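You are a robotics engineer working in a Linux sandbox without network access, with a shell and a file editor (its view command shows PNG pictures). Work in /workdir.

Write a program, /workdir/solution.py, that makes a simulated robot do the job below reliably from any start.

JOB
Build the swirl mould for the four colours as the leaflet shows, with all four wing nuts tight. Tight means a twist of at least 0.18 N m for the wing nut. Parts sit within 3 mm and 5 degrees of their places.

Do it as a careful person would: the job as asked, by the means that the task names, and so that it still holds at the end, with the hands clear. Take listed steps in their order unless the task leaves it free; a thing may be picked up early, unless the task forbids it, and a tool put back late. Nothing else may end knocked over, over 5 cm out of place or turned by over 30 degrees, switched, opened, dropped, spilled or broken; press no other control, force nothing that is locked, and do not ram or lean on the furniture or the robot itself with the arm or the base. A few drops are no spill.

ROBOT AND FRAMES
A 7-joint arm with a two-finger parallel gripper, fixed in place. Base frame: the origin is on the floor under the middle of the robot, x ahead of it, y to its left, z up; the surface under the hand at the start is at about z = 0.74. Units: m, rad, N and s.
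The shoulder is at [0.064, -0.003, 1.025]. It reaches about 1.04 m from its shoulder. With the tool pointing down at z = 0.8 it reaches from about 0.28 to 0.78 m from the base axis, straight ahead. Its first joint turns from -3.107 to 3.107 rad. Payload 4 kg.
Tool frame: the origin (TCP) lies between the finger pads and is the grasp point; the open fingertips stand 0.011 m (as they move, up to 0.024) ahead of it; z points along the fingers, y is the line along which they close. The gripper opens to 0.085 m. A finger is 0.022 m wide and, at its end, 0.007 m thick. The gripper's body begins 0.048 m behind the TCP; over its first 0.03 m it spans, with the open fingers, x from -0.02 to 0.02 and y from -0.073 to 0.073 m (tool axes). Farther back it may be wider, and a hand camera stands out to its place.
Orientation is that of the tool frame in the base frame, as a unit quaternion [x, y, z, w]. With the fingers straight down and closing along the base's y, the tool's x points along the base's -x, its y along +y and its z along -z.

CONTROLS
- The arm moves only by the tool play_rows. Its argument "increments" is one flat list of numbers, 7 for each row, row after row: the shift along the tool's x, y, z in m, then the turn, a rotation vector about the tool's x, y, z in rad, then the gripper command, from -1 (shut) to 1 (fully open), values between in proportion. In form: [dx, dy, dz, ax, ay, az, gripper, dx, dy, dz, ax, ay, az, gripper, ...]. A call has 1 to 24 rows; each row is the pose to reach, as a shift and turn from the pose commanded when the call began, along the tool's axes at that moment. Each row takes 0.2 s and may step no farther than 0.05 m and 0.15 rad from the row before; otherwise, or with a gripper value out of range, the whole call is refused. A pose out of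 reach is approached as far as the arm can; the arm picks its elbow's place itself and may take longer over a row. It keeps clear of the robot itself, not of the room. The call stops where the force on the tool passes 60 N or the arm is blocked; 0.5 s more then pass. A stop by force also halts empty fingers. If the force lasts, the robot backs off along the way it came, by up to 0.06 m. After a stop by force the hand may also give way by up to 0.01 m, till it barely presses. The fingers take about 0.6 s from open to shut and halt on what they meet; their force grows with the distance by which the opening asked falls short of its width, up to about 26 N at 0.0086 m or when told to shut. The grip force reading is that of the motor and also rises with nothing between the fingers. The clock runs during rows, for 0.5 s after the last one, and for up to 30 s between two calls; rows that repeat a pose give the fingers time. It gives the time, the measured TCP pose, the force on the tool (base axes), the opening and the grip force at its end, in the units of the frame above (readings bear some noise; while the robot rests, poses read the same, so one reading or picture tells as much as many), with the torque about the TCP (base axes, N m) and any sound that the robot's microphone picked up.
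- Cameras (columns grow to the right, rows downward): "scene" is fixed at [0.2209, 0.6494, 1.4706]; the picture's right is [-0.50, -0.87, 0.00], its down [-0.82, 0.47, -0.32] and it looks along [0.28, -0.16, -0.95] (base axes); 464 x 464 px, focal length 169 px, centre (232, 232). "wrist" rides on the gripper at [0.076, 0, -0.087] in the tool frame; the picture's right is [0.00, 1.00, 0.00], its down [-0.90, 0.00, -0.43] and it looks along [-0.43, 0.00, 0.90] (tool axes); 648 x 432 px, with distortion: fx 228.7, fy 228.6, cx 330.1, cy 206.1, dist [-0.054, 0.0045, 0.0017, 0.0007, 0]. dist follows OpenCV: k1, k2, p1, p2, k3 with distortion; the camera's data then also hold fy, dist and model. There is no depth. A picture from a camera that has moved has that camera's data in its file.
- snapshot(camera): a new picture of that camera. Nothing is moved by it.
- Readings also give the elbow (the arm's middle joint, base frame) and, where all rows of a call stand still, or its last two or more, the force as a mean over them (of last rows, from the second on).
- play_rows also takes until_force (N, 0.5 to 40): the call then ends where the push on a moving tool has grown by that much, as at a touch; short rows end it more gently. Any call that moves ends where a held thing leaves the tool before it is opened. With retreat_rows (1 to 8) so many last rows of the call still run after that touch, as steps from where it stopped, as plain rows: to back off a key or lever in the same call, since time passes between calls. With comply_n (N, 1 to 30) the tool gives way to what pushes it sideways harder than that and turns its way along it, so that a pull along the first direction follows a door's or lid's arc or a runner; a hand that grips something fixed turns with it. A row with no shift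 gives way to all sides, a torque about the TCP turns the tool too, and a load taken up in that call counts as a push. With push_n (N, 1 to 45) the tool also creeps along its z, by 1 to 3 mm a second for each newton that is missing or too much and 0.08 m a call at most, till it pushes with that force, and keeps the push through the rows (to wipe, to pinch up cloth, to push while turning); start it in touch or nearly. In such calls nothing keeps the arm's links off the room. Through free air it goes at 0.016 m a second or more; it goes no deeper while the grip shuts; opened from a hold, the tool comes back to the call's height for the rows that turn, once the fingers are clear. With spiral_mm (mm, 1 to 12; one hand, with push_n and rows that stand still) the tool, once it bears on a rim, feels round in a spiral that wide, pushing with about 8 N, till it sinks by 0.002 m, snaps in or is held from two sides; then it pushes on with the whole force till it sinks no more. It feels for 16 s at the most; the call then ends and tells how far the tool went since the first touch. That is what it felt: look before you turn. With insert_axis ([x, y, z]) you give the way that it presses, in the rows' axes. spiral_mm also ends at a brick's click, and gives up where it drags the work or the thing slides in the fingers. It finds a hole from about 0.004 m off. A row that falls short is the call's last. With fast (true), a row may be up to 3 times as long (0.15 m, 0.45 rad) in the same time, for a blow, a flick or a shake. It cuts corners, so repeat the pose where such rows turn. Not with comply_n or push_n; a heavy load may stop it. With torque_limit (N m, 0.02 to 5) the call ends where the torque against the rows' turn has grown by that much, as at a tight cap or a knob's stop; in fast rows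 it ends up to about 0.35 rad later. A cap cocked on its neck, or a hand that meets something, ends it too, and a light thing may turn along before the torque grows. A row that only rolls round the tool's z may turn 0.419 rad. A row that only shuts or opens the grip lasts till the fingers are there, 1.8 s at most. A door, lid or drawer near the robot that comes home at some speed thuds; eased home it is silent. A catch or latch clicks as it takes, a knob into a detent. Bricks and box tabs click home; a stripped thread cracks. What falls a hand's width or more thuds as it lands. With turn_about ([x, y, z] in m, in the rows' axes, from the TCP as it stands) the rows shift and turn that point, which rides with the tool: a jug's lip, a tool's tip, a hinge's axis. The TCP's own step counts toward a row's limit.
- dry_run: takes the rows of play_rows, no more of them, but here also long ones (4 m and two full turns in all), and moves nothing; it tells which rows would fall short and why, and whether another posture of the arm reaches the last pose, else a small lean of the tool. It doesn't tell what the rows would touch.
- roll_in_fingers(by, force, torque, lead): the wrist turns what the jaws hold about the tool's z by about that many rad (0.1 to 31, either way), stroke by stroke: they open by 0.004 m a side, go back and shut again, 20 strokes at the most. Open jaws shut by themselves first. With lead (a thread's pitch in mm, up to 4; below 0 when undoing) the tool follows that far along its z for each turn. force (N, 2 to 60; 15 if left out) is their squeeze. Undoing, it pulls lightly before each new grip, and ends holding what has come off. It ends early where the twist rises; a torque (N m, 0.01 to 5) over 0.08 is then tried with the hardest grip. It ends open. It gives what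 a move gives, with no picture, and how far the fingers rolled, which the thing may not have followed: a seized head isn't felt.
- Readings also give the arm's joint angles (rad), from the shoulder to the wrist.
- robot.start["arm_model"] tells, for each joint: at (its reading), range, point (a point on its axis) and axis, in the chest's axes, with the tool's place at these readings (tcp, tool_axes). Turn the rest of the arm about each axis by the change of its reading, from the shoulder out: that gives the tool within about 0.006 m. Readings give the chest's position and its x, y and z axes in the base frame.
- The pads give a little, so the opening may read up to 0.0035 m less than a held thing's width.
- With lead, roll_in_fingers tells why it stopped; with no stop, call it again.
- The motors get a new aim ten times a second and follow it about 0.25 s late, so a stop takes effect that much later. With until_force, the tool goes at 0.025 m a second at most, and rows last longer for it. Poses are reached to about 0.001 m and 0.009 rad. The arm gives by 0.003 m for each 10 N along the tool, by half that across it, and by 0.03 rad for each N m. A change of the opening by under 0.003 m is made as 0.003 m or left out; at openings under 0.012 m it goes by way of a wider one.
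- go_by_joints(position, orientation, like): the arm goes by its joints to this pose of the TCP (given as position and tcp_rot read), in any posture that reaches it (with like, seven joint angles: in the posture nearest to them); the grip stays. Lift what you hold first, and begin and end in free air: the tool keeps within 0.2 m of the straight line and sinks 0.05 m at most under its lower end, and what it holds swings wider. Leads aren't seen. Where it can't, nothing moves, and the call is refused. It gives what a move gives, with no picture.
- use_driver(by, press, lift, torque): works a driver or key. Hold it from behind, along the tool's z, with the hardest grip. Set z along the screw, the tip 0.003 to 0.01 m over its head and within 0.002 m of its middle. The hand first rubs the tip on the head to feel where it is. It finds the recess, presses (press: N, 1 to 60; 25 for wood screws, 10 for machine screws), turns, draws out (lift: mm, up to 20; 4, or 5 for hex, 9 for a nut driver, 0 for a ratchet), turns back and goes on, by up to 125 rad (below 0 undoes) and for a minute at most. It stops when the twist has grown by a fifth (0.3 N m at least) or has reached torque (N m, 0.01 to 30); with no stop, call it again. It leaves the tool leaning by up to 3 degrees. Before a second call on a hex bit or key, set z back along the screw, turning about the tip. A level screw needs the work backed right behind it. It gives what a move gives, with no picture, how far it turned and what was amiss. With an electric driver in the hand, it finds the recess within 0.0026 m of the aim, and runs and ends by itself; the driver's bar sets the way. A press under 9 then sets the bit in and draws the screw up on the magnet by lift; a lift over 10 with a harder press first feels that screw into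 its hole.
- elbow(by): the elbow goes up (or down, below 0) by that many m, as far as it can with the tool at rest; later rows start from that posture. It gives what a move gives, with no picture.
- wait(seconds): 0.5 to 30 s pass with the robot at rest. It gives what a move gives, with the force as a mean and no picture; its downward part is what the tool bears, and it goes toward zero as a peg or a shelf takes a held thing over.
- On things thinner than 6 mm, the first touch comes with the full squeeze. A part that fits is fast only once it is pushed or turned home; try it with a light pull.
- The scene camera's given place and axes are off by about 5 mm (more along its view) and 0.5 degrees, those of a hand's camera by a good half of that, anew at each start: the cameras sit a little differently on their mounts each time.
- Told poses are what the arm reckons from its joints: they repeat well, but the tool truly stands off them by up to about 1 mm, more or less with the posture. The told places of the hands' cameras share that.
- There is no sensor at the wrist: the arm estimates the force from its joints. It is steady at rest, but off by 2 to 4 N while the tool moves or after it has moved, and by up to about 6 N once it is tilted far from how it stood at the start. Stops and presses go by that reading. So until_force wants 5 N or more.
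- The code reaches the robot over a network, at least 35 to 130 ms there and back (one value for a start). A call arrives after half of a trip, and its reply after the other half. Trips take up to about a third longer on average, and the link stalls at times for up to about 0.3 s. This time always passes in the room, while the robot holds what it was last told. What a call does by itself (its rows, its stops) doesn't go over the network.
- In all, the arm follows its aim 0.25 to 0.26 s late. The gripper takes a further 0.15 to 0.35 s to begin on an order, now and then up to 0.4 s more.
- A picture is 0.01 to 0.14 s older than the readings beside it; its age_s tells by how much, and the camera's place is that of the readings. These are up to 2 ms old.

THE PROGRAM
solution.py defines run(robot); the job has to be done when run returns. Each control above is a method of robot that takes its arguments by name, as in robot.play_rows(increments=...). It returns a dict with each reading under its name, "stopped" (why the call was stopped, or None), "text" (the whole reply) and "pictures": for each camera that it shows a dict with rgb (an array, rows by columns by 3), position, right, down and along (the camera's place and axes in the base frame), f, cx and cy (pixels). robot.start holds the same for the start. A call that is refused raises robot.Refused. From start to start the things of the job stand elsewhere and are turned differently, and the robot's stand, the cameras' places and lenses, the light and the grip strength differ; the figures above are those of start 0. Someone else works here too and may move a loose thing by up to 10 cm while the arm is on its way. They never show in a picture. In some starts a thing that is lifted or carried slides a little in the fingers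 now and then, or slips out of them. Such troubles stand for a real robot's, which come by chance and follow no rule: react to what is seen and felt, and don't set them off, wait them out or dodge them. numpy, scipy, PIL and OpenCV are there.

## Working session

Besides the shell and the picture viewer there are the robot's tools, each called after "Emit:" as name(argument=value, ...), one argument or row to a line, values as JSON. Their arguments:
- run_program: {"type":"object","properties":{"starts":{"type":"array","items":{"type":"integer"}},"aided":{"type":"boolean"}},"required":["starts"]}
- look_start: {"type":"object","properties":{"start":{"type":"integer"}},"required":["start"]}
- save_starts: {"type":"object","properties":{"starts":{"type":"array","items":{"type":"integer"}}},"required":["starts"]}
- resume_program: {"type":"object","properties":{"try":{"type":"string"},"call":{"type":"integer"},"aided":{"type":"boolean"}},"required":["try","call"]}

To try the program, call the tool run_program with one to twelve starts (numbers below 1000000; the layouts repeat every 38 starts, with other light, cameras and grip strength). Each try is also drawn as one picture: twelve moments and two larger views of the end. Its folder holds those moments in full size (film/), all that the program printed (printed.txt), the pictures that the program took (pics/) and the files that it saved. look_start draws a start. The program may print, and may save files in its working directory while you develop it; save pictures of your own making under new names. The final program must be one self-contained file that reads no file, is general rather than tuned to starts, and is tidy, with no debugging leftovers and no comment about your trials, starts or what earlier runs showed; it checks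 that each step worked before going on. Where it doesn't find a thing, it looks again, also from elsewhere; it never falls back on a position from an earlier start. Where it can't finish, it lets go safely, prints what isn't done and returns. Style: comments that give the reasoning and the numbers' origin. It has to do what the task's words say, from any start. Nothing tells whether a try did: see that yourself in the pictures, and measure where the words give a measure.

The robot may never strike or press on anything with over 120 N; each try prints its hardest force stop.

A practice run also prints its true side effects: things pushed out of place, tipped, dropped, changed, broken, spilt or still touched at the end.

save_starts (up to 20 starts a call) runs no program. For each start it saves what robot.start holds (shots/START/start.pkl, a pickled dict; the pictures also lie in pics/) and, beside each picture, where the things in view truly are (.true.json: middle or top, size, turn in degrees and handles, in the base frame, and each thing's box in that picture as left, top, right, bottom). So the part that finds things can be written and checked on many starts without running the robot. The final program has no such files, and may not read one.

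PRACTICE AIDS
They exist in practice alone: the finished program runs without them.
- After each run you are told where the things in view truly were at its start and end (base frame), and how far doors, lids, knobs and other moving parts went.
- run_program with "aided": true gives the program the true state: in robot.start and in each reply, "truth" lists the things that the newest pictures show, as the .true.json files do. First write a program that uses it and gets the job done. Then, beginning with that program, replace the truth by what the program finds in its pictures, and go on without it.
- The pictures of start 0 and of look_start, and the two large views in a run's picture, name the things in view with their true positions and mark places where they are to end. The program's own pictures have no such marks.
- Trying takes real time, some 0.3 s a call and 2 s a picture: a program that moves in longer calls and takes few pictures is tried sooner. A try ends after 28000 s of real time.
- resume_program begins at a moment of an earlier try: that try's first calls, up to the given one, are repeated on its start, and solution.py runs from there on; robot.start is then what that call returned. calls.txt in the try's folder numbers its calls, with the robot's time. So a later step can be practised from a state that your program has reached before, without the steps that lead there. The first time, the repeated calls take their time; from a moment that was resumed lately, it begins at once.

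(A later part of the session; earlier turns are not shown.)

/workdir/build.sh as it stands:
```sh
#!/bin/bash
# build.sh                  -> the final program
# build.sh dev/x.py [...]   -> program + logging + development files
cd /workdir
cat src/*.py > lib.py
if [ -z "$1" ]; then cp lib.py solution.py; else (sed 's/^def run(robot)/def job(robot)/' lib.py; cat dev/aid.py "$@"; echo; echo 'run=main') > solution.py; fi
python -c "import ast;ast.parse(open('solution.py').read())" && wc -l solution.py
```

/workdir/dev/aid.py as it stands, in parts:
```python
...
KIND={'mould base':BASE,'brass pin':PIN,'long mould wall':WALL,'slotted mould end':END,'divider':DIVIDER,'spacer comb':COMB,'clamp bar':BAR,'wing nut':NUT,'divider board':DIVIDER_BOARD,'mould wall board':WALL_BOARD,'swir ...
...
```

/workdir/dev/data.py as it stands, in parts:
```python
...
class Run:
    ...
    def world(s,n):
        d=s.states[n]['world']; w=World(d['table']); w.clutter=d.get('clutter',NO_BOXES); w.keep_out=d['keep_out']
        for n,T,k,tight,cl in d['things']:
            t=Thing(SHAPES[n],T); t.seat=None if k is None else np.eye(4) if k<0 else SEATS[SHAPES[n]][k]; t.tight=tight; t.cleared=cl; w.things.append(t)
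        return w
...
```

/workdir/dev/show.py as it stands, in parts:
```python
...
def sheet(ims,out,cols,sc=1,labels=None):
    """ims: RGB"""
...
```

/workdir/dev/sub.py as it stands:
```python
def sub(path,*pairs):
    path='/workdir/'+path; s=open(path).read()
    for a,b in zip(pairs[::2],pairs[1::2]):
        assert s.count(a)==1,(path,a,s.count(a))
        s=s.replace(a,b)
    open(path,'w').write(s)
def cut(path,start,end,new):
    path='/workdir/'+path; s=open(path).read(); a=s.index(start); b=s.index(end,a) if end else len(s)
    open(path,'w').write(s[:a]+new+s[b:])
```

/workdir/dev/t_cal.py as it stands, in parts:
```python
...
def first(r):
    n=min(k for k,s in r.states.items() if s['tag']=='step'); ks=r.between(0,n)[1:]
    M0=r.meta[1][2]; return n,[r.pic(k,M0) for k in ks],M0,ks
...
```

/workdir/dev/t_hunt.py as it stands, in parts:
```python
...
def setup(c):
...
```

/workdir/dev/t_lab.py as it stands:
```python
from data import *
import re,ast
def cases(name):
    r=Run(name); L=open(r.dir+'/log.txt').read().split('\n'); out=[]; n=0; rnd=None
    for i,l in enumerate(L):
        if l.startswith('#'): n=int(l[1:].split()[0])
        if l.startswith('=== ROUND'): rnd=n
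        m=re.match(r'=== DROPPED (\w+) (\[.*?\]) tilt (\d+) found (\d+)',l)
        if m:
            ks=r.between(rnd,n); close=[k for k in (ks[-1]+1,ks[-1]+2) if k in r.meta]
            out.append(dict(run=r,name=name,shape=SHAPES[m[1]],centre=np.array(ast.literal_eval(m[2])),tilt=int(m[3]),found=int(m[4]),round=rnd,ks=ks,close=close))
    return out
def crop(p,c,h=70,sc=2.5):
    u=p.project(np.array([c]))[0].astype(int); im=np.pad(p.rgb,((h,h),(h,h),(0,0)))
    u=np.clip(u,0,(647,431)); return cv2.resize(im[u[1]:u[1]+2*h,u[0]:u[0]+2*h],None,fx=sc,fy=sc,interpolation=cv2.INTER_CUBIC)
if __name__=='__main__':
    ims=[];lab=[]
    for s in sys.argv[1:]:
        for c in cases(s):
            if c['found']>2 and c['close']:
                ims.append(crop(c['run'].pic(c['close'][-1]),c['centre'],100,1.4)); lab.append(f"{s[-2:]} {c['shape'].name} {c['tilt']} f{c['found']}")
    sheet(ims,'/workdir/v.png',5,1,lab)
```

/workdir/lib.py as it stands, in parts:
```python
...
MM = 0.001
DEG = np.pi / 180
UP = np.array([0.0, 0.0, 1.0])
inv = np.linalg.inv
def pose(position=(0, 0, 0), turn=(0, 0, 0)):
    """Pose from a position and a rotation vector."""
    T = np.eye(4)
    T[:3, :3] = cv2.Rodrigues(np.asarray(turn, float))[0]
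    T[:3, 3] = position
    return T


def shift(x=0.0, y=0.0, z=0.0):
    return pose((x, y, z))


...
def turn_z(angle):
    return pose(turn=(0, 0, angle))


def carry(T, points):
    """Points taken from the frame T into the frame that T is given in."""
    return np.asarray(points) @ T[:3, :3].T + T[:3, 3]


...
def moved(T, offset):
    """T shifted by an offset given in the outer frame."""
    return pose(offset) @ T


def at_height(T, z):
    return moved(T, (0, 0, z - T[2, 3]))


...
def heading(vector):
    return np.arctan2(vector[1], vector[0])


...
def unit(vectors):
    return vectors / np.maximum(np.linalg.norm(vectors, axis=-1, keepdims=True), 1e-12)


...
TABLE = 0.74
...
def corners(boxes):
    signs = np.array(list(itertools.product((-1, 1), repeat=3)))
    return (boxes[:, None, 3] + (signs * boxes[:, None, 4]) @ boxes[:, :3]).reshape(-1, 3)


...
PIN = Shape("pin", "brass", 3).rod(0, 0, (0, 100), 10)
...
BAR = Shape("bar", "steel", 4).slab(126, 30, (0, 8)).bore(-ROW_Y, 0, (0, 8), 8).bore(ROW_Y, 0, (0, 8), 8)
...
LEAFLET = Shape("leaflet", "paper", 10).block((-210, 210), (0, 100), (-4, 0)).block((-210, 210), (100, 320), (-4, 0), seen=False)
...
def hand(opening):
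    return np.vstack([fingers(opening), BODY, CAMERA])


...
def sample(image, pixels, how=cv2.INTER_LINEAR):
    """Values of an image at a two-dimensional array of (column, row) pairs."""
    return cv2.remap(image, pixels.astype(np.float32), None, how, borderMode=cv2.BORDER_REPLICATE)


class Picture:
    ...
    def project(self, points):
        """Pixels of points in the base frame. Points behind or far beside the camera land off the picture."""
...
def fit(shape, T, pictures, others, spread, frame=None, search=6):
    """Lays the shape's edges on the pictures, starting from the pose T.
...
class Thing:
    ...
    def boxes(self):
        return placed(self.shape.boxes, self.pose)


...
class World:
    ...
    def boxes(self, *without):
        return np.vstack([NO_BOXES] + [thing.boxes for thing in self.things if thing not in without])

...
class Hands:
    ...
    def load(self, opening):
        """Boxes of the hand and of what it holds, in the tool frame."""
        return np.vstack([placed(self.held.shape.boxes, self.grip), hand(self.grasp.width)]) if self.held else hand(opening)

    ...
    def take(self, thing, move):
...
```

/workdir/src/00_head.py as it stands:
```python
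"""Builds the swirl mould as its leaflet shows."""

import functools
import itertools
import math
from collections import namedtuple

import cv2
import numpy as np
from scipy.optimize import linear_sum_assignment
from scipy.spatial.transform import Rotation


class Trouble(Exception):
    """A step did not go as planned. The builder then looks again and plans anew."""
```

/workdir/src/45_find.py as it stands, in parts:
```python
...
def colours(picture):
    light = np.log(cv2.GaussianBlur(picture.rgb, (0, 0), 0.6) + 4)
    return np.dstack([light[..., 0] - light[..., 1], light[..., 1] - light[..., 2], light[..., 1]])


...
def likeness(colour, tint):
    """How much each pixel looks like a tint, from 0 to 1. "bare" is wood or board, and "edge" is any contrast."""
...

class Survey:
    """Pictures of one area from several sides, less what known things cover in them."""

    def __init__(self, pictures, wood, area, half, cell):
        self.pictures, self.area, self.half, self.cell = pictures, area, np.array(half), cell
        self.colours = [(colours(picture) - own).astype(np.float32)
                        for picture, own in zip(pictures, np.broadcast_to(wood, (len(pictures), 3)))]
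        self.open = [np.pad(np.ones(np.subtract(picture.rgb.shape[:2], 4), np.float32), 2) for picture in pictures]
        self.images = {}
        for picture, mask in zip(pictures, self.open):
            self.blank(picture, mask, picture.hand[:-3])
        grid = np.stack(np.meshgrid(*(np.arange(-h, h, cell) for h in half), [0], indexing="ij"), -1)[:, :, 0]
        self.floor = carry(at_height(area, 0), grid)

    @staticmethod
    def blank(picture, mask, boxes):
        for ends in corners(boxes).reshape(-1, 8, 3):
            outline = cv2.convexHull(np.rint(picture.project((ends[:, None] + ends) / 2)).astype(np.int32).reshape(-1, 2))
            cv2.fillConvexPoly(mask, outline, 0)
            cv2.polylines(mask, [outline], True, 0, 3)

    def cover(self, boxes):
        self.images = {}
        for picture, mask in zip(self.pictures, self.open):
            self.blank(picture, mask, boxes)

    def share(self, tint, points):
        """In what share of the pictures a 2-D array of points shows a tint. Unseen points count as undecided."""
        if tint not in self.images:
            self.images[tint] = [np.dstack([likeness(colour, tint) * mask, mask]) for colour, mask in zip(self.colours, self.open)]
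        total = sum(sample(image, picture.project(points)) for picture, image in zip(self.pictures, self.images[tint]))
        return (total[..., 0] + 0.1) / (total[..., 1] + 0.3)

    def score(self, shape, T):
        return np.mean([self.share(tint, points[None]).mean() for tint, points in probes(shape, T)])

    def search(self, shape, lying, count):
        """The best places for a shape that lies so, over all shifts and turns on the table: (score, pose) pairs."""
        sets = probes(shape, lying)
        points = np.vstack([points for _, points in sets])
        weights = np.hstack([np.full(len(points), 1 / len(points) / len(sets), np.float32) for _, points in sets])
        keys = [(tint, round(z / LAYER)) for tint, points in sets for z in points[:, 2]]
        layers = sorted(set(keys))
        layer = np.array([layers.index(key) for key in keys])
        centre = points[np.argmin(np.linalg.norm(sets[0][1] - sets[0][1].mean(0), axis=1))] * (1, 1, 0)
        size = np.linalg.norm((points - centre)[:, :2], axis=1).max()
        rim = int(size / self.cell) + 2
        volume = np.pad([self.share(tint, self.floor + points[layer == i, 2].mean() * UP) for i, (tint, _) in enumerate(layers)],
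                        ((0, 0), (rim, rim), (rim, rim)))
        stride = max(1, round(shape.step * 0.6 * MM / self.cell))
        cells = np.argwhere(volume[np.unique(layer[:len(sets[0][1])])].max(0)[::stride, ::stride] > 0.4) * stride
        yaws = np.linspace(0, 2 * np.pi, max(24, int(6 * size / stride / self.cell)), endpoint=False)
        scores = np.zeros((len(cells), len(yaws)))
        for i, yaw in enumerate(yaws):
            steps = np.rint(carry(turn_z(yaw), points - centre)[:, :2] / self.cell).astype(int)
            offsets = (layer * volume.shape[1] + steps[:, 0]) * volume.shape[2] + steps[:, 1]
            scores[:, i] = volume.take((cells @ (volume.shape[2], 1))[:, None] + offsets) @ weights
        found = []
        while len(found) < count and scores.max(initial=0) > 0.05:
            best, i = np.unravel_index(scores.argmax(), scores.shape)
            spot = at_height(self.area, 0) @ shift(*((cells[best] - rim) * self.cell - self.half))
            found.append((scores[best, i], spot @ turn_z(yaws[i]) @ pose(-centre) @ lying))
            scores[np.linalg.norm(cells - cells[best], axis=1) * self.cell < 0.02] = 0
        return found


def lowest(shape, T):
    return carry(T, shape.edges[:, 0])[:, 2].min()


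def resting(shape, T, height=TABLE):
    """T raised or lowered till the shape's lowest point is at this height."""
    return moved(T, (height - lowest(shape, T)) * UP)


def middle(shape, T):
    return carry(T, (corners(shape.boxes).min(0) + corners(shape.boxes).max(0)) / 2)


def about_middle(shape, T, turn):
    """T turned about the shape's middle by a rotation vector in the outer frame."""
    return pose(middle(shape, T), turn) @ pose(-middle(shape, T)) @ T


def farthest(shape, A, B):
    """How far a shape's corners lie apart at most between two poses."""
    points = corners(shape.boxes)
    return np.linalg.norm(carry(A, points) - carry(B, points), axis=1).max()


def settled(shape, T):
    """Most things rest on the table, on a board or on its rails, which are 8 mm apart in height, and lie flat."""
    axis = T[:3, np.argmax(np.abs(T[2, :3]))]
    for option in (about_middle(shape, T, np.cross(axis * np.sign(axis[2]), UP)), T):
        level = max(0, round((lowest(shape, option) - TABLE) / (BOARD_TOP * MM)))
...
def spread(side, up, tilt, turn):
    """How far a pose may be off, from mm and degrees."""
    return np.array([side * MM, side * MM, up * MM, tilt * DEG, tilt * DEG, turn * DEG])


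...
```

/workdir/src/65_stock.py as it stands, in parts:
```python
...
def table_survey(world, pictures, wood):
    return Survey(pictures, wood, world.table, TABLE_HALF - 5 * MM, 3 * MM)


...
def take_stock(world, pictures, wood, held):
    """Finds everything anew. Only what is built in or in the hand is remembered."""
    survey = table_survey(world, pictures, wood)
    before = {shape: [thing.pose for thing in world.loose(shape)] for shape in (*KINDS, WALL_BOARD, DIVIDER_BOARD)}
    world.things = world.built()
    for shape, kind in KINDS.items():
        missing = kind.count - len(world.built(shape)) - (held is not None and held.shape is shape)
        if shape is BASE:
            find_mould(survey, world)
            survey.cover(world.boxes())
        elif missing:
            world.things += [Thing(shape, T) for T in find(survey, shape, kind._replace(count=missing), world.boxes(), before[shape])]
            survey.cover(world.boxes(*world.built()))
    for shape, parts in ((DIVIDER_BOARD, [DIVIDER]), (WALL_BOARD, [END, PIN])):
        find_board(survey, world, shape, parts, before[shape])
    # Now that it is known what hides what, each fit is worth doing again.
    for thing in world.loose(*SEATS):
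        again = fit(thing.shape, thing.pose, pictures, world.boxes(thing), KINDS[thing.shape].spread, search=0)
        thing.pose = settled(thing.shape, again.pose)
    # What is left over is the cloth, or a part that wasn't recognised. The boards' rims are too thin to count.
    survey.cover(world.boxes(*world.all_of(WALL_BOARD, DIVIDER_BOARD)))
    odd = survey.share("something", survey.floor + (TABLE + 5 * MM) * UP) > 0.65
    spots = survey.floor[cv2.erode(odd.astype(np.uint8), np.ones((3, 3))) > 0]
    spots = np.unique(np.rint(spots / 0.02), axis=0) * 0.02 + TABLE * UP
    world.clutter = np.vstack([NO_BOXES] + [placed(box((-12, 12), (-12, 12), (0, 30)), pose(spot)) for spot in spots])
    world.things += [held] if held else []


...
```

```bash
cd /workdir/dev; cat > tmp.py <<'EOF'
from sub import *
cut('src/45_find.py','class Survey:','    def score(self','''class Survey:
    """Pictures of one area from several sides, less what known things account for in them."""

    def __init__(self, pictures, wood, area, half, cell):
        self.pictures, self.area, self.half, self.cell = pictures, at_height(area, 0), np.array(half), cell
        self.colours = [(colours(picture) - own).astype(np.float32)
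                        for picture, own in zip(pictures, np.broadcast_to(wood, (len(pictures), 3)))]
        self.open = [np.pad(1 - silhouette(picture, picture.hand[:-3])[2:-2, 2:-2], 2) for picture in pictures]
        self.images = {}
        grid = np.stack(np.meshgrid(*(np.arange(-h, h, cell) for h in half), [0], indexing="ij"), -1)[:, :, 0]
        self.floor = carry(self.area, grid)

    def cover(self, boxes, tint=None):
        """Leaves out the pixels where these boxes are; given their tint, only those that show it, as things may lie on them."""
        self.images = {}
        for picture, colour, mask in zip(self.pictures, self.colours, self.open):
            shown = 1 if tint is None else cv2.dilate(likeness(colour, tint), np.ones((3, 3)))
            mask *= 1 - silhouette(picture, boxes) * shown

    def vote(self, tint, pixels):
        """In what share of the pictures these pixels show a tint. Unseen ones count as undecided."""
        if tint not in self.images:
            self.images[tint] = [np.dstack([likeness(colour, tint) * mask, mask]) for colour, mask in zip(self.colours, self.open)]
        total = sum(map(sample, self.images[tint], pixels))
        return (total[..., 0] + 0.1) / (total[..., 1] + 0.3)

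    def share(self, tint, points):
        return self.vote(tint, [picture.project(points[None]) for picture in self.pictures])[0]

    def layer(self, tint, height):
        """The share all over the area at one height. The projection is smooth, so every fourth cell is enough for it."""
        coarse = cv2.resize(self.floor, None, fx=0.25, fy=0.25) + height * UP
        return self.vote(tint, (cv2.resize(picture.project(coarse).astype(np.float32), self.floor.shape[1::-1]) for picture in self.pictures))

''')
sub('src/45_find.py',
'self.share(tint, points[None]).mean()','self.share(tint, points).mean()',
'self.share(tint, self.floor + points[layer == i, 2].mean() * UP)','self.layer(tint, points[layer == i, 2].mean())',
'spot = at_height(self.area, 0) @ shift(','spot = self.area @ shift(',
'''class Survey:''','''def silhouette(picture, boxes):
    mask = np.zeros(picture.rgb.shape[:2], np.float32)
    for ends in corners(boxes).reshape(-1, 8, 3):
        outline = cv2.convexHull(np.rint(picture.project((ends[:, None] + ends) / 2)).astype(np.int32).reshape(-1, 2))
        cv2.fillConvexPoly(mask, outline, 1)
        cv2.polylines(mask, [outline], True, 1, 3)
    return mask


class Survey:''',
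'''        return found


def lowest(''','''        return found

    def hunt(self, shape, count):
        """Likely poses of a shape at any tilt and height: a narrowing random search for where all pictures show its colour."""
        rise = 4 * MM
        volume = np.pad(np.dstack([self.layer(shape.tint, z) for z in np.arange(TABLE, TABLE + 0.16, rise)]), 1)
        size, origin = np.array([self.cell, self.cell, rise]), np.r_[-self.half, TABLE]
        random, centre = np.random.default_rng(0), middle(shape, np.eye(4))
        points, _, one, other = random.permutation(shape.edges)[:30].transpose(1, 0, 2)
        points = np.vstack([random.permutation(shape.faces[:, 0])[:40], points, points + 8 * MM * unit(one + other)]) - centre
        weights = np.repeat([1 / 70, -0.4 / 30], [len(points) - 30, 30])  # the colour has to end where the shape does
        length = np.linalg.norm(points, axis=1).max()
        poses = []
        while len(poses) < count and len(cells := np.argwhere(volume > 0.65)):
            places, turns = origin + (random.choice(cells, 12000) - 1) * size, Rotation.random(12000, random)
            for scale in (1, 0.7, 0.5, 0.35, 0.25, 0.15, 0.1):
                cloud = places[:, None] + points @ turns.as_matrix().transpose(0, 2, 1)
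                at = np.ravel_multi_index(np.rint((cloud - origin) / size + 1).astype(int).T, volume.shape, mode="clip")
                best = np.argsort(-(weights @ volume.take(at)))[:int(200 * scale)]
                T = self.area @ pose(places[best[0]], turns[best[0]].as_rotvec()) @ pose(-centre)
                # Each try varies only some of the six freedoms, since a long thing is far better fixed in some than in others.
                change = random.normal(0, scale, (4000, 6)) * random.random((4000, 6)) ** 2
                best = random.choice(best, 4000)
                places, turns = places[best] + change[:, :3] * 0.25 * length, turns[best] * Rotation.from_rotvec(change[:, 3:] * 0.6)
            poses.append(T)
            local = carry(inv(T) @ self.area, origin + (cells - 1) * size) - centre
            volume[tuple(cells[np.all(np.abs(local) < np.abs(points).max(0) + 5 * MM, axis=1)].T)] = 0
        return poses


def lowest(''')
sub('src/65_stock.py','''survey.share("something", survey.floor + (TABLE + 5 * MM) * UP)''','''survey.layer("something", TABLE + 5 * MM)''')
EOF
python tmp.py; cd ..; ./build.sh dev/full.py; cd dev; cat > t_hunt2.py <<'EOF'
from t_hunt import *
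def one(a):
    c=cases(a[0])[a[1]]; r,w,pics,tr,wood=setup(c); shape=c['shape']
    nxt=min([n for n in r.states if n>c['round'] and r.states[n]['tag']=='back'],default=c['round']); w=r.world(nxt)
    w.things=[t for t in w.things if not(t.shape is shape and np.linalg.norm(centre(t)-c['centre'])<0.025) and min([np.linalg.norm(centre(t)-x['centre']) for x in tr if KIND[x['name']] is t.shape]+[9])<0.03]
    s=table_survey(w,pics,wood)
    for t in w.things:
        if 'board' not in t.shape.name: s.cover(t.boxes,None if t.shape is LEAFLET else t.shape.tint)
    t0=time.time(); H=s.hunt(shape,3); t1=time.time()-t0; o=[]
    tl=lambda T:np.degrees(np.arccos(np.clip(T[2,2],-1,1)))
    for T in H:
        flips=[T@pose(middle(shape,np.eye(4)),np.pi*ax)@pose(-middle(shape,np.eye(4))) for ax in np.vstack([np.zeros(3),np.eye(3)])]
        F=[fit(shape,P,pics,w.boxes(),spread(4,4,5,4)) for P in flips]
        f=max(F,key=lambda f:f.support); f=fit(shape,f.pose,pics,w.boxes(),spread(2,2,2,2),search=4)
        o.append(f"[{np.linalg.norm(middle(shape,T)-c['centre'])/MM:.0f}mm {tl(T):.0f} > {np.linalg.norm(middle(shape,f.pose)-c['centre'])/MM:.0f}mm {tl(f.pose):.0f} s={f.support:.2f}+{s.score(shape,f.pose):.2f}]")
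    return f"{a[0][-1:]}.{a[1]} {shape.name}@{c['tilt']} {t1:.1f}s "+' '.join(o)
if __name__=='__main__':
    from multiprocessing import Pool
    L=[(f'025_start{a.split(".")[0]}',int(a.split('.')[1])) for a in sys.argv[1:]]
    with Pool(2) as p:
        for o in p.imap(one,L): print(o,flush=True)
EOF
OMP_NUM_THREADS=1 python t_hunt2.py 1.3 1.4 1.9 3.0 3.1 3.3 3.4 3.7 3.8 3.9 5.6 5.7 5.8 8.0 8.1 8.2 8.3 8.4 8.6 8.7 8.8
```

```text
2149 solution.py
1.3 comb@0 1.5s [4mm 9 > 1mm 0 s=0.75+0.52] [80mm 56 > 81mm 58 s=0.18+0.42] [53mm 151 > 45mm 141 s=0.15+0.41]
1.4 end@57 1.5s [5mm 135 > 1mm 124 s=0.81+0.55] [43mm 76 > 43mm 99 s=0.18+0.36] [23mm 128 > 24mm 142 s=0.26+0.35]
1.9 pin@90 1.5s [4mm 89 > 1mm 90 s=0.72+0.76] [165mm 132 > 166mm 133 s=0.16+0.45] [11mm 88 > 1mm 90 s=0.71+0.76]
3.0 nut@117 1.7s [817mm 17 > 819mm 17 s=0.00+0.37] [812mm 25 > 813mm 22 s=0.07+0.34] [817mm 35 > 816mm 35 s=0.04+0.37]
3.1 bar@0 1.7s [858mm 89 > 858mm 90 s=0.00+0.36] [478mm 81 > 478mm 80 s=0.39+0.47] [819mm 11 > 819mm 8 s=0.20+0.46]
3.3 comb@114 1.6s [6mm 163 > 6mm 26 s=0.34+0.52] [42mm 91 > 41mm 86 s=0.22+0.43] [106mm 145 > 104mm 147 s=0.16+0.42]
3.4 end@68 1.5s [1mm 115 > 0mm 68 s=0.85+0.55] [132mm 85 > 130mm 76 s=0.21+0.41] [33mm 115 > 35mm 110 s=0.19+0.42]
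3.7 divider@91 1.4s [7mm 73 > 1mm 91 s=0.80+0.57] [22mm 119 > 26mm 105 s=0.48+0.49] [57mm 130 > 55mm 129 s=0.13+0.40]
3.8 end@0 1.5s [79mm 90 > 79mm 89 s=0.33+0.42] [27mm 105 > 24mm 74 s=0.20+0.39] [19mm 95 > 25mm 97 s=0.23+0.38]
3.9 pin@90 1.2s [2mm 90 > 1mm 89 s=0.57+0.72] [131mm 112 > 133mm 115 s=0.32+0.50]
5.6 wall@90 1.6s [6mm 150 > 6mm 45 s=0.23+0.47] [518mm 85 > 519mm 94 s=0.30+0.45] [358mm 87 > 359mm 90 s=0.37+0.50]
5.7 divider@35 1.4s [22mm 20 > 16mm 154 s=0.27+0.45] [22mm 19 > 28mm 12 s=0.36+0.47] [26mm 153 > 25mm 23 s=0.24+0.38]
5.8 end@90 1.4s [28mm 91 > 28mm 82 s=0.45+0.40] [14mm 92 > 1mm 90 s=0.86+0.49] [46mm 92 > 43mm 93 s=0.20+0.37]
8.0 nut@90 1.5s [424mm 174 > 426mm 176 s=0.10+0.39] [531mm 107 > 531mm 106 s=0.04+0.39] [518mm 36 > 517mm 31 s=0.29+0.41]
8.1 bar@0 1.6s [794mm 89 > 794mm 89 s=0.00+0.36] [548mm 94 > 548mm 87 s=0.01+0.36] [526mm 90 > 524mm 86 s=0.20+0.36]
8.2 divider@85 1.4s [32mm 114 > 28mm 96 s=0.72+0.51] [19mm 62 > 15mm 70 s=0.27+0.47] [48mm 125 > 40mm 55 s=0.15+0.41]
8.3 comb@0 1.4s [18mm 169 > 14mm 8 s=0.45+0.50] [75mm 57 > 76mm 60 s=0.20+0.43] [80mm 44 > 83mm 134 s=0.21+0.43]
8.4 end@101 1.4s [13mm 89 > 1mm 79 s=0.79+0.63] [19mm 90 > 1mm 100 s=0.79+0.61] [48mm 86 > 42mm 96 s=0.25+0.47]
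8.6 wall@101 1.5s [13mm 139 > 17mm 43 s=0.29+0.41] [705mm 4 > 705mm 175 s=0.00+0.40] [471mm 1 > 472mm 2 s=0.00+0.33]
8.7 divider@95 1.5s [4mm 105 > 2mm 97 s=0.82+0.63] [38mm 108 > 34mm 101 s=0.15+0.46] [86mm 165 > 73mm 12 s=0.22+0.44]
8.8 end@90 1.2s [11mm 90 > 1mm 90 s=0.82+0.59] [15mm 90 > 1mm 90 s=0.82+0.59] [40mm 91 > 42mm 86 s=0.15+0.42]
```

```bash
cd /workdir/dev; cat > tmp.py <<'EOF'
from sub import *
cut('src/45_find.py','    def hunt(self','def lowest(','''    def hunt(self, shape, count):
        """Likely poses of a shape at any tilt and height: a narrowing random search for where all pictures show its colour and edges."""
        size, origin = np.array([self.cell, self.cell, 3 * MM]), np.r_[-self.half, TABLE]
        tint, edge = (np.pad(np.dstack([self.layer(tint, z) for z in np.arange(TABLE, TABLE + 0.15, size[2])]), 1) for tint in (shape.tint, "edge"))
        edge *= ndimage.maximum_filter(tint, 3)
        random, centre = np.random.default_rng(0), middle(shape, np.eye(4))
        rims, _, one, other = random.permutation(shape.edges)[:60].transpose(1, 0, 2)
        # The colour has to fill the shape, and to end where it does.
        points = np.vstack([rims, random.permutation(shape.faces[:, 0])[:30], (rims + 8 * MM * unit(one + other))[:20]]) - centre
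        length = np.linalg.norm(points, axis=1).max()
        poses = []
        while len(poses) < count and len(cells := np.argwhere((tint > 0.6) & (edge > 0.3))):
            places, turns = origin + (random.choice(cells, 15000) - 1) * size, Rotation.random(15000, random)
            places = places - turns.apply(random.choice(points[:60], 15000))
            for scale in np.geomspace(1, 0.08, 10):
                cloud = places[:, None] + points @ turns.as_matrix().transpose(0, 2, 1)
                at = np.ravel_multi_index(np.rint((cloud - origin) / size + 1).astype(int).T, tint.shape, mode="clip")
                best = np.argsort(0.4 * tint.take(at[-20:]).mean(0) - tint.take(at[:-20]).mean(0) - EW * edge.take(at[:60]).mean(0))[:int(300 * scale)]
                T = self.area @ pose(places[best[0]], turns[best[0]].as_rotvec()) @ pose(-centre)
                # Each try varies only some of the six freedoms, since a long thing is far better fixed in some than in others.
                change = random.normal(0, scale, (5000, 6)) * random.random((5000, 6)) ** 3
                best = random.choice(best, 5000)
                places, turns = places[best] + turns[best].apply(change[:, :3]) * 0.4 * length, turns[best] * Rotation.from_rotvec(change[:, 3:] * 1.2)
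            poses.append(T)
            local = carry(inv(T) @ self.area, origin + (cells - 1) * size) - centre
            edge[tuple(cells[np.all(np.abs(local) < np.abs(points).max(0), axis=1)].T)] = 0.3
        return poses


EW=2
''')
sub('src/00_head.py','from scipy.optimize','from scipy import ndimage\nfrom scipy.optimize')
EOF
python tmp.py; cd ..; ./build.sh dev/full.py; cd dev; OMP_NUM_THREADS=1 python t_hunt2.py 1.3 1.4 1.9 3.0 3.1 3.3 3.4 3.7 3.8 3.9 5.6 5.7 5.8 8.0 8.1 8.2 8.3 8.4 8.6 8.7 8.8
```

```text
2152 solution.py
1.3 comb@0 3.1s [5mm 6 > 1mm 0 s=0.73+0.51] [61mm 59 > 61mm 58 s=0.16+0.41] [1mm 14 > 1mm 1 s=0.73+0.51]
1.4 end@57 3.1s [1mm 125 > 1mm 56 s=0.81+0.53] [7mm 134 > 1mm 124 s=0.80+0.55] [2mm 123 > 1mm 56 s=0.81+0.53]
1.9 pin@90 3.0s [2mm 90 > 1mm 90 s=0.73+0.76] [1mm 90 > 1mm 90 s=0.73+0.76] [1mm 89 > 1mm 90 s=0.72+0.76]
3.0 nut@117 3.1s [132mm 72 > 132mm 67 s=0.41+0.52] [155mm 130 > 157mm 119 s=0.43+0.53] [5mm 47 > 7mm 133 s=0.42+0.45]
3.1 bar@0 3.2s [791mm 51 > 789mm 53 s=0.53+0.54] [501mm 116 > 501mm 116 s=0.52+0.51] [800mm 53 > 798mm 49 s=0.31+0.56]
3.3 comb@114 3.1s [30mm 65 > 29mm 56 s=0.27+0.45] [18mm 98 > 20mm 92 s=0.29+0.42] [3mm 163 > 1mm 32 s=0.42+0.52]
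3.4 end@68 3.1s [1mm 116 > 0mm 68 s=0.85+0.55] [128mm 90 > 130mm 84 s=0.15+0.43] [12mm 90 > 10mm 85 s=0.65+0.51]
3.7 divider@91 3.1s [2mm 94 > 1mm 92 s=0.81+0.57] [4mm 89 > 1mm 92 s=0.81+0.57] [2mm 85 > 1mm 92 s=0.82+0.57]
3.8 end@0 3.1s [45mm 76 > 41mm 99 s=0.16+0.42] [10mm 18 > 5mm 168 s=0.40+0.42] [29mm 84 > 26mm 87 s=0.22+0.39]
3.9 pin@90 3.0s [3mm 88 > 1mm 89 s=0.59+0.72] [3mm 90 > 1mm 91 s=0.59+0.72] [55mm 31 > 55mm 31 s=0.20+0.41]
5.6 wall@90 3.1s [345mm 54 > 341mm 127 s=0.30+0.35] [333mm 86 > 335mm 91 s=0.35+0.50] [377mm 135 > 374mm 129 s=0.37+0.41]
5.7 divider@35 3.0s [8mm 36 > 1mm 37 s=0.64+0.55] [30mm 144 > 28mm 142 s=0.47+0.50] [19mm 20 > 10mm 18 s=0.29+0.46]
5.8 end@90 3.0s [0mm 86 > 1mm 90 s=0.87+0.49] [22mm 93 > 12mm 95 s=0.51+0.43] [20mm 91 > 16mm 88 s=0.36+0.41]
8.0 nut@90 3.0s [198mm 94 > 198mm 85 s=0.36+0.64] [160mm 43 > 159mm 43 s=0.39+0.46] [388mm 127 > 389mm 129 s=0.16+0.43]
8.1 bar@0 3.0s [550mm 97 > 551mm 100 s=0.58+0.55] [594mm 106 > 592mm 106 s=0.25+0.48] [772mm 135 > 768mm 42 s=0.49+0.55]
8.2 divider@85 3.1s [3mm 86 > 2mm 84 s=0.85+0.59] [4mm 85 > 2mm 84 s=0.85+0.59] [1mm 86 > 2mm 84 s=0.85+0.59]
8.3 comb@0 3.0s [51mm 124 > 55mm 123 s=0.21+0.41] [23mm 177 > 19mm 3 s=0.46+0.49] [32mm 118 > 30mm 121 s=0.22+0.45]
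8.4 end@101 3.0s [4mm 79 > 1mm 101 s=0.80+0.63] [5mm 77 > 1mm 101 s=0.80+0.63] [13mm 93 > 1mm 101 s=0.80+0.63]
8.6 wall@101 3.1s [24mm 157 > 20mm 26 s=0.33+0.43] [28mm 160 > 20mm 154 s=0.33+0.44] [29mm 158 > 24mm 155 s=0.28+0.44]
8.7 divider@95 3.0s [25mm 82 > 26mm 82 s=0.71+0.59] [26mm 82 > 26mm 82 s=0.71+0.59] [26mm 83 > 26mm 82 s=0.71+0.59]
8.8 end@90 2.7s [11mm 90 > 1mm 90 s=0.82+0.60] [54mm 114 > 55mm 66 s=0.29+0.38] [11mm 90 > 1mm 90 s=0.82+0.60]
```

```bash
cd /workdir/dev; cat > t_mask.py <<'EOF'
from t_hunt import *
ims=[]
for a in sys.argv[1:]:
    c=cases(f'025_start{a.split(".")[0]}')[int(a.split('.')[1])]; r,w,pics,tr,wood=setup(c); shape=c['shape']
    nxt=min([n for n in r.states if n>c['round'] and r.states[n]['tag']=='back'],default=c['round']); w=r.world(nxt)
    w.things=[t for t in w.things if not(t.shape is shape and np.linalg.norm(centre(t)-c['centre'])<0.025) and min([np.linalg.norm(centre(t)-x['centre']) for x in tr if KIND[x['name']] is t.shape]+[9])<0.03]
    s=table_survey(w,pics,wood)
    for t in w.things:
        if 'board' not in t.shape.name: s.cover(t.boxes,None if t.shape is LEAFLET else t.shape.tint)
    o=sorted(range(len(pics)),key=lambda i:np.linalg.norm(pics[i].project(c['centre'][None])[0]-(324,170)))[:2]
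    for i in o:
        p=pics[i]; ims.append(crop(p,c['centre'],95,1.2)); l=likeness(s.colours[i],shape.tint)
        p.rgb=np.dstack([l*s.open[i],l*s.open[i],1-s.open[i]])*255; ims.append(crop(p,c['centre'],95,1.2))
sheet(ims,'/workdir/v.png',4)
EOF
OMP_NUM_THREADS=1 python t_mask.py 3.3 8.3 5.6 8.6 3.8 8.1
```

```text
(no output)
```

View /workdir/v.png

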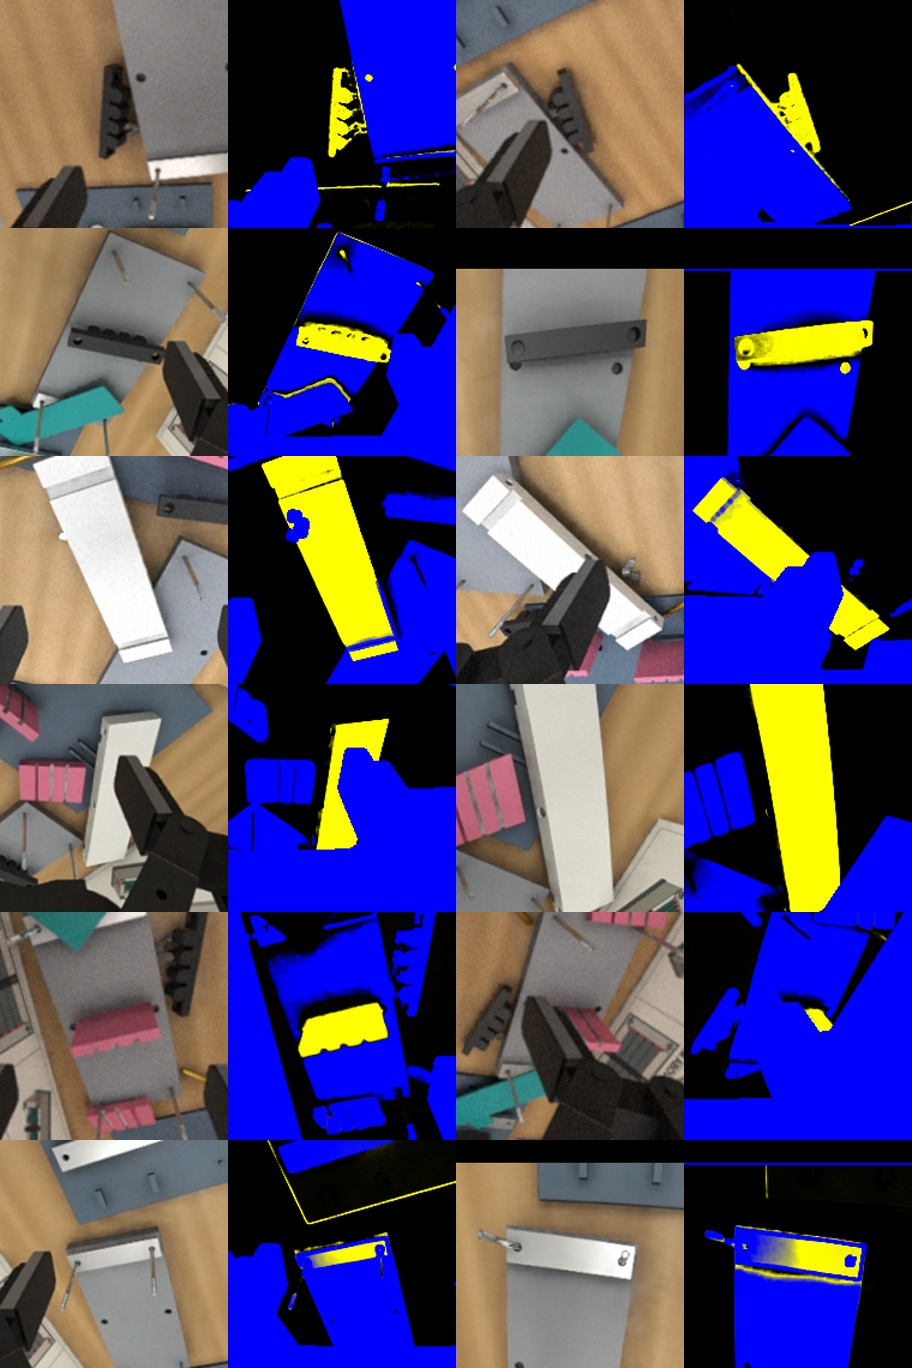

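```bash
cd /workdir/dev; cat > t_ref.py <<'EOF'
from t_hunt import *
import os
def stage(a):
    c=cases(a[0])[a[1]]; r,w,pics,tr,wood=setup(c); shape=c['shape']
    nxt=min([n for n in r.states if n>c['round'] and r.states[n]['tag']=='back'],default=c['round']); w=r.world(nxt)
    w.things=[t for t in w.things if not(t.shape is shape and np.linalg.norm(centre(t)-c['centre'])<0.025) and min([np.linalg.norm(centre(t)-x['centre']) for x in tr if KIND[x['name']] is t.shape]+[9])<0.03]
    return c,r,w,pics,tr,wood,shape
def one(a):
    c,r,w,pics,tr,wood,shape=stage(a)
    t=min([x for x in tr if KIND[x['name']] is shape],key=lambda x:np.linalg.norm(c['centre']-x['centre']))
    F=[]
    for az in range(0,360,15):
      for ex in ((0,90) if shape in(BAR,PIN) else (0,)):
        R=pose(turn=t['tilt']*DEG*np.array([np.cos(az*DEG),np.sin(az*DEG),0]))
        R=turn_z((t['yaw']+ex)*DEG-heading(R[:3,0]))@R if shape is not PIN else R
        T=moved(R,c['centre']-middle(shape,R))
        F.append(fit(shape,T,pics,w.boxes(),spread(1,1,4,4)))
    f=max(F,key=lambda f:f.support*(f.count>100)); f=fit(shape,f.pose,pics,w.boxes(),spread(2,2,2,2),search=4)
    return a,f.pose,f"{a[0][-1:]}.{a[1]} {shape.name} {t['tilt']} {np.degrees(np.arccos(f.pose[2,2])):.0f} s={f.support:.2f} {np.linalg.norm(middle(shape,f.pose)-c['centre'])/MM:.0f}mm"
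ODD=[(f'025_start{a.split(".")[0]}',int(a.split('.')[1])) for a in '1.0 1.3 1.4 1.9 3.0 3.1 3.3 3.4 3.7 3.8 3.9 5.0 5.5 5.6 5.7 5.8 8.0 8.1 8.2 8.3 8.4 8.6 8.7 8.8'.split()]
if __name__=='__main__':
    from multiprocessing import Pool
    R={}
    with Pool(2) as p:
        for a,T,o in p.imap(one,ODD): R[a]=T; print(o,end=' | ',flush=True)
    pickle.dump(R,open('/workdir/data/ref.pkl','wb'))
EOF
OMP_NUM_THREADS=1 python t_ref.py
```

```text
1.0 nut 90 89 s=0.76 2mm | 1.3 comb 0 0 s=0.74 1mm | 1.4 end 57 56 s=0.81 1mm | 1.9 pin 90 90 s=0.72 1mm | 3.0 nut 117 116 s=0.65 1mm | 3.1 bar 0 1 s=0.72 1mm | 3.3 comb 114 113 s=0.65 1mm | 3.4 end 68 68 s=0.85 0mm | 3.7 divider 91 92 s=0.81 1mm | 3.8 end 0 0 s=0.74 0mm | 3.9 pin 90 89 s=0.58 1mm | 5.0 nut 90 90 s=0.74 1mm | 5.5 pin 90 91 s=0.71 1mm | 5.6 wall 90 90 s=0.89 0mm | 5.7 divider 35 35 s=0.72 1mm | 5.8 end 90 90 s=0.87 1mm | 8.0 nut 90 92 s=0.74 2mm | 8.1 bar 0 1 s=0.79 1mm | 8.2 divider 85 84 s=0.85 2mm | 8.3 comb 0 1 s=0.76 1mm | 8.4 end 101 101 s=0.78 1mm | 8.6 wall 101 101 s=0.90 1mm | 8.7 divider 95 97 s=0.81 2mm | 8.8 end 90 90 s=0.82 1mm | 
```

```bash
cd /workdir/dev; cat > t_hunt3.py <<'EOF'
from t_ref import *
REF=pickle.load(open('/workdir/data/ref.pkl','rb'))
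def one(a):
    c,r,w,pics,tr,wood,shape=stage(a); s=table_survey(w,pics,wood)
    for t in w.things:
        if 'board' not in t.shape.name: s.cover(t.boxes,None if t.shape is LEAFLET else t.shape.tint)
    H=s.hunt(shape,1)
    size, origin = np.array([s.cell, s.cell, 3 * MM]), np.r_[-s.half, TABLE]
    tint, edge = (np.pad(np.dstack([s.layer(tint, z) for z in np.arange(TABLE, TABLE + 0.15, size[2])]), 1) for tint in (shape.tint, "edge"))
    edge *= ndimage.maximum_filter(tint, 3)
    rims, _, one, other = shape.edges.transpose(1, 0, 2)
    def val(v,P,T):
        return v.take(np.ravel_multi_index(np.rint((carry(inv(s.area)@T,P) - origin) / size + 1).astype(int).T, tint.shape, mode="clip")).mean()
    o=[]
    for T in (REF[a],H[0]):
        v=(val(tint,rims,T),val(tint,shape.faces[:,0],T),val(tint,rims+8*MM*unit(one+other),T),val(edge,rims,T))
        o.append(' '.join(f'{x:.2f}' for x in v)+f' = {v[0]*2/3+v[1]/3-0.4*v[2]+2*v[3]:.2f}')
    return f"{a[0][-1:]}.{a[1]} {shape.name} "+' | '.join(o)
if __name__=='__main__':
    from multiprocessing import Pool
    L=[(f'025_start{a.split(".")[0]}',int(a.split('.')[1])) for a in sys.argv[1:]]
    with Pool(2) as p:
        for o in p.imap(one,L): print(o,flush=True)
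EOF
OMP_NUM_THREADS=1 python t_hunt3.py 3.3 8.3 5.6 8.6 3.8 8.1 3.0 5.7
```

```text
3.3 comb 0.66 0.73 0.41 0.42 = 1.36 | 0.66 0.67 0.49 0.41 = 1.28
8.3 comb 0.79 0.86 0.55 0.41 = 1.42 | 0.73 0.72 0.58 0.38 = 1.26
5.6 wall 0.58 0.79 0.32 0.40 = 1.32 | 0.75 0.75 0.56 0.24 = 1.01
8.6 wall 0.55 0.75 0.36 0.31 = 1.09 | 0.64 0.78 0.36 0.25 = 1.04
3.8 end 0.71 0.86 0.57 0.38 = 1.28 | 0.80 0.84 0.64 0.37 = 1.30
8.1 bar 0.45 0.67 0.34 0.29 = 0.97 | 0.76 0.81 0.43 0.33 = 1.27
3.0 nut 0.53 0.65 0.17 0.53 = 1.56 | 0.76 0.82 0.52 0.52 = 1.61
5.7 divider 0.72 0.87 0.57 0.39 = 1.31 | 0.82 0.92 0.60 0.36 = 1.35
```

```bash
cd /workdir/dev; cat > tmp.py <<'EOF'
from sub import *
cut('src/45_find.py','def silhouette(','    def score(self','''def outline_map(picture, boxes):
    """For each pixel, the height of the highest of the boxes that it may show, or 0."""
    tops = np.zeros(picture.rgb.shape[:2], np.float32)
    for ends in sorted(corners(boxes).reshape(-1, 8, 3), key=lambda ends: ends[:, 2].max()):
        outline = cv2.convexHull(np.rint(picture.project((ends[:, None] + ends) / 2)).astype(np.int32).reshape(-1, 2))
        cv2.fillConvexPoly(tops, outline, ends[:, 2].max())
        cv2.polylines(tops, [outline], True, ends[:, 2].max(), 3)
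    return tops


class Survey:
    """Pictures of one area from several sides, less what known things account for in them."""

    def __init__(self, pictures, wood, area, half, cell):
        self.pictures, self.area, self.half, self.cell = pictures, at_height(area, 0), np.array(half), cell
        self.colours = [(colours(picture) - own).astype(np.float32)
                        for picture, own in zip(pictures, np.broadcast_to(wood, (len(pictures), 3)))]
        # A pixel that is accounted for tells only about places above the thing that it shows.
        self.tops = [np.pad(outline_map(picture, picture.hand[:-3])[2:-2, 2:-2] * 2, 2, constant_values=2) for picture in pictures]
        self.open = [np.float32(tops == 0) for tops in self.tops]
        self.images = {}
        grid = np.stack(np.meshgrid(*(np.arange(-h, h, cell) for h in half), [0], indexing="ij"), -1)[:, :, 0]
        self.floor = carry(self.area, grid)

    def cover(self, boxes, tint=None):
        """Accounts for the pixels where these boxes are; given their tint, only for those that show it, as things may lie on them."""
        self.images = {}
        for picture, colour, mask, tops in zip(self.pictures, self.colours, self.open, self.tops):
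            own = outline_map(picture, boxes)
            shown = (own > 0) * (likeness(colour, tint) if tint else 1)
            mask *= 1 - shown
            np.maximum(tops, own * (shown > 0.1), out=tops)

    def vote(self, tint, pixels, heights):
        """In what share of the pictures points at these pixels and heights show a tint. Unseen ones count as undecided."""
        if tint not in self.images:
            self.images[tint] = [np.dstack([likeness(colour, tint) * mask, mask, tops])
                                 for colour, mask, tops in zip(self.colours, self.open, self.tops)]
        shown, seen = 0.1, 0.3
        for votes, mask, tops in (cv2.split(sample(*entry)) for entry in zip(self.images[tint], pixels)):
            shown, seen = shown + votes, seen + np.maximum(mask, tops < heights)
        return shown / seen

    def share(self, tint, points):
        return self.vote(tint, (picture.project(points[None]) for picture in self.pictures), points[:, 2])[0]

    def layer(self, tint, height):
        """The share all over the area at one height. The projection is smooth, so every fourth cell is enough for it."""
        coarse = cv2.resize(self.floor, None, fx=0.25, fy=0.25) + height * UP
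        pixels = (cv2.resize(np.float32(picture.project(coarse)), self.floor.shape[1::-1]) for picture in self.pictures)
        return self.vote(tint, pixels, float(height))

''')
cut('src/45_find.py','    def hunt(self','def lowest(','''    def hunt(self, shape):
        """Likely poses of a shape at any tilt and height, the best first.

        Many random poses each climb towards where all pictures show the shape's colour and edges. The laggards drop out.
        """
        size, origin = np.array([self.cell, self.cell, 3 * MM]), np.r_[-self.half, TABLE]
        tint, edge = (np.pad(np.dstack([self.layer(tint, z) for z in np.arange(TABLE, TABLE + 0.15, size[2])]), 1) for tint in (shape.tint, "edge"))
        edge *= ndimage.maximum_filter(tint, 3)
        cells = np.argwhere((tint > 0.6) & (edge > 0.3))
        if not len(cells):
            return []
        random, centre = np.random.default_rng(0), middle(shape, np.eye(4))
        rims, _, one, other = random.permutation(shape.edges)[:60].transpose(1, 0, 2)
        points = np.vstack([rims, random.permutation(shape.faces[:, 0])[:20], (rims + 8 * MM * unit(one + other))[:20]]) - centre
        length = np.linalg.norm(points, axis=1).max()

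        def merit(places, turns):
            """The colour has to fill the shape, and to end where it does."""
            cloud = np.float32(turns.as_matrix() / size[:, None]) @ np.float32(points.T) + np.float32((places - origin) / size + 1.5)[..., None]
            at = np.ravel_multi_index(tuple(cloud.astype(int).transpose(1, 0, 2)), tint.shape, mode="clip")
            return tint.take(at[:, :-20]).mean(1) - 0.4 * tint.take(at[:, -20:]).mean(1) + 2 * edge.take(at[:, :60]).mean(1)

        turns = Rotation.random(40000, random)
        places = origin + (random.choice(cells, len(turns)) - 1) * size - turns.apply(random.choice(points[:60], len(turns)))
        scores = merit(places, turns)
        for scale, climbers in zip(np.geomspace(1, 0.15, GEN), np.geomspace(800, 40, GEN).astype(int)):
            best = np.argsort(-scores)[:climbers].repeat(10000 // climbers)
            # Each try varies only some of the six freedoms, since a long thing is far better fixed in some than in others.
            change = random.normal(0, scale, (len(best), 6)) * random.random((len(best), 6)) ** 3
            change[::len(best) // climbers] = 0
            places, turns = places[best] + turns[best].apply(change[:, :3]) * 0.4 * length, turns[best] * Rotation.from_rotvec(change[:, 3:])
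            scores = merit(places, turns).reshape(climbers, -1)
            best = scores.argmax(1) + np.arange(climbers) * scores.shape[1]
            places, turns, scores = places[best], turns[best], scores.max(1)
        return [self.area @ pose(places[i], turns[i].as_rotvec()) @ pose(-centre) for i in np.argsort(-scores)]


GEN=16
''')
EOF
python tmp.py; cd ..; ./build.sh dev/full.py; cd dev; cat > t_hunt2.py <<'EOF'
from t_ref import *
REF=pickle.load(open('/workdir/data/ref.pkl','rb'))
def dist(shape,A,B):
    from scipy.spatial import cKDTree
    P=shape.edges[:,0]; return np.percentile(cKDTree(carry(A,P)).query(carry(B,P))[0],95)/MM
def one(a):
    c,r,w,pics,tr,wood,shape=stage(a); s=table_survey(w,pics,wood)
    for t in w.things:
        if 'board' not in t.shape.name: s.cover(t.boxes,None if t.shape is LEAFLET else t.shape.tint)
    t0=time.time(); H=s.hunt(shape); t1=time.time()-t0
    D=[dist(shape,T,REF[a]) for T in H]
    F=[fit(shape,T,pics,w.boxes(),spread(4,4,5,4)) for T in H]; t2=time.time()-t0-t1
    E=[dist(shape,f.pose,REF[a]) for f in F]; ok=[i for i,e in enumerate(E) if e<shape.step/2+2]
    b=int(np.argmax([f.support*(f.count>80)+s.score(shape,f.pose) for f in F]))
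    return f"{a[0][-1:]}.{a[1]} {shape.name}@{c['tilt']} {t1:.1f}+{t2:.1f}s min {min(D):.0f} ok {len(ok)} {ok[:3]} best {b} e={E[b]:.0f} {F[b].support:.2f}+{s.score(shape,F[b].pose):.2f} ref {s.score(shape,REF[a]):.2f}"
if __name__=='__main__':
    from multiprocessing import Pool
    L=[(f'025_start{a.split(".")[0]}',int(a.split('.')[1])) for a in sys.argv[1:]] or ODD
    with Pool(2) as p:
        for o in p.imap(one,L): print(o,flush=True)
EOF
OMP_NUM_THREADS=1 python t_hunt2.py
```

```text
2169 solution.py
1.0 nut@90 3.2+0.7s min 397 ok 0 [] best 11 e=445 0.59+0.51 ref 0.80
1.3 comb@0 3.3+1.5s min 2 ok 30 [0, 1, 2] best 36 e=0 0.75+0.52 ref 0.52
1.4 end@57 3.2+1.6s min 2 ok 40 [0, 1, 2] best 36 e=1 0.82+0.55 ref 0.53
1.9 pin@90 3.3+1.3s min 1 ok 40 [0, 1, 2] best 30 e=1 0.75+0.76 ref 0.76
3.0 nut@117 3.3+1.1s min 122 ok 0 [] best 35 e=140 0.51+0.59 ref 0.64
3.1 bar@0 3.1+0.6s min 484 ok 0 [] best 36 e=776 0.72+0.53 ref 0.31
3.3 comb@114 3.1+1.8s min 2 ok 15 [0, 1, 3] best 28 e=1 0.65+0.68 ref 0.68
3.4 end@68 3.3+1.6s min 2 ok 25 [0, 1, 2] best 23 e=0 0.86+0.54 ref 0.55
3.7 divider@91 3.1+1.3s min 3 ok 39 [0, 1, 2] best 30 e=1 0.83+0.55 ref 0.56
3.8 end@0 3.3+1.3s min 1 ok 22 [0, 1, 2] best 19 e=1 0.79+0.42 ref 0.42
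3.9 pin@90 3.1+1.4s min 1 ok 40 [0, 1, 2] best 4 e=1 0.61+0.72 ref 0.71
5.0 nut@90 3.1+0.7s min 404 ok 0 [] best 36 e=542 0.72+0.48 ref 0.72
5.5 pin@90 3.3+1.2s min 2 ok 40 [0, 1, 2] best 28 e=1 0.73+0.64 ref 0.64
5.6 wall@90 3.2+0.9s min 297 ok 0 [] best 23 e=419 0.42+0.41 ref 0.62
5.7 divider@35 3.2+1.4s min 2 ok 15 [0, 1, 2] best 12 e=0 0.74+0.54 ref 0.54
5.8 end@90 3.4+1.1s min 4 ok 14 [0, 1, 2] best 27 e=0 0.90+0.49 ref 0.49
8.0 nut@90 3.5+1.6s min 158 ok 0 [] best 24 e=192 0.40+0.62 ref 0.50
8.1 bar@0 3.4+0.5s min 473 ok 0 [] best 0 e=573 0.63+0.54 ref 0.34
8.2 divider@85 3.6+1.6s min 3 ok 24 [0, 1, 2] best 9 e=0 0.87+0.58 ref 0.58
8.3 comb@0 3.2+1.5s min 6 ok 35 [0, 1, 2] best 12 e=1 0.78+0.52 ref 0.51
8.4 end@101 3.7+1.3s min 3 ok 36 [0, 1, 2] best 37 e=13 0.91+0.62 ref 0.60
8.6 wall@101 3.4+1.6s min 8 ok 1 [34] best 34 e=0 0.89+0.63 ref 0.64
8.7 divider@95 3.4+1.4s min 2 ok 6 [11, 12, 14] best 19 e=0 0.82+0.63 ref 0.63
8.8 end@90 3.5+1.6s min 2 ok 31 [0, 1, 2] best 16 e=0 0.87+0.60 ref 0.59
```

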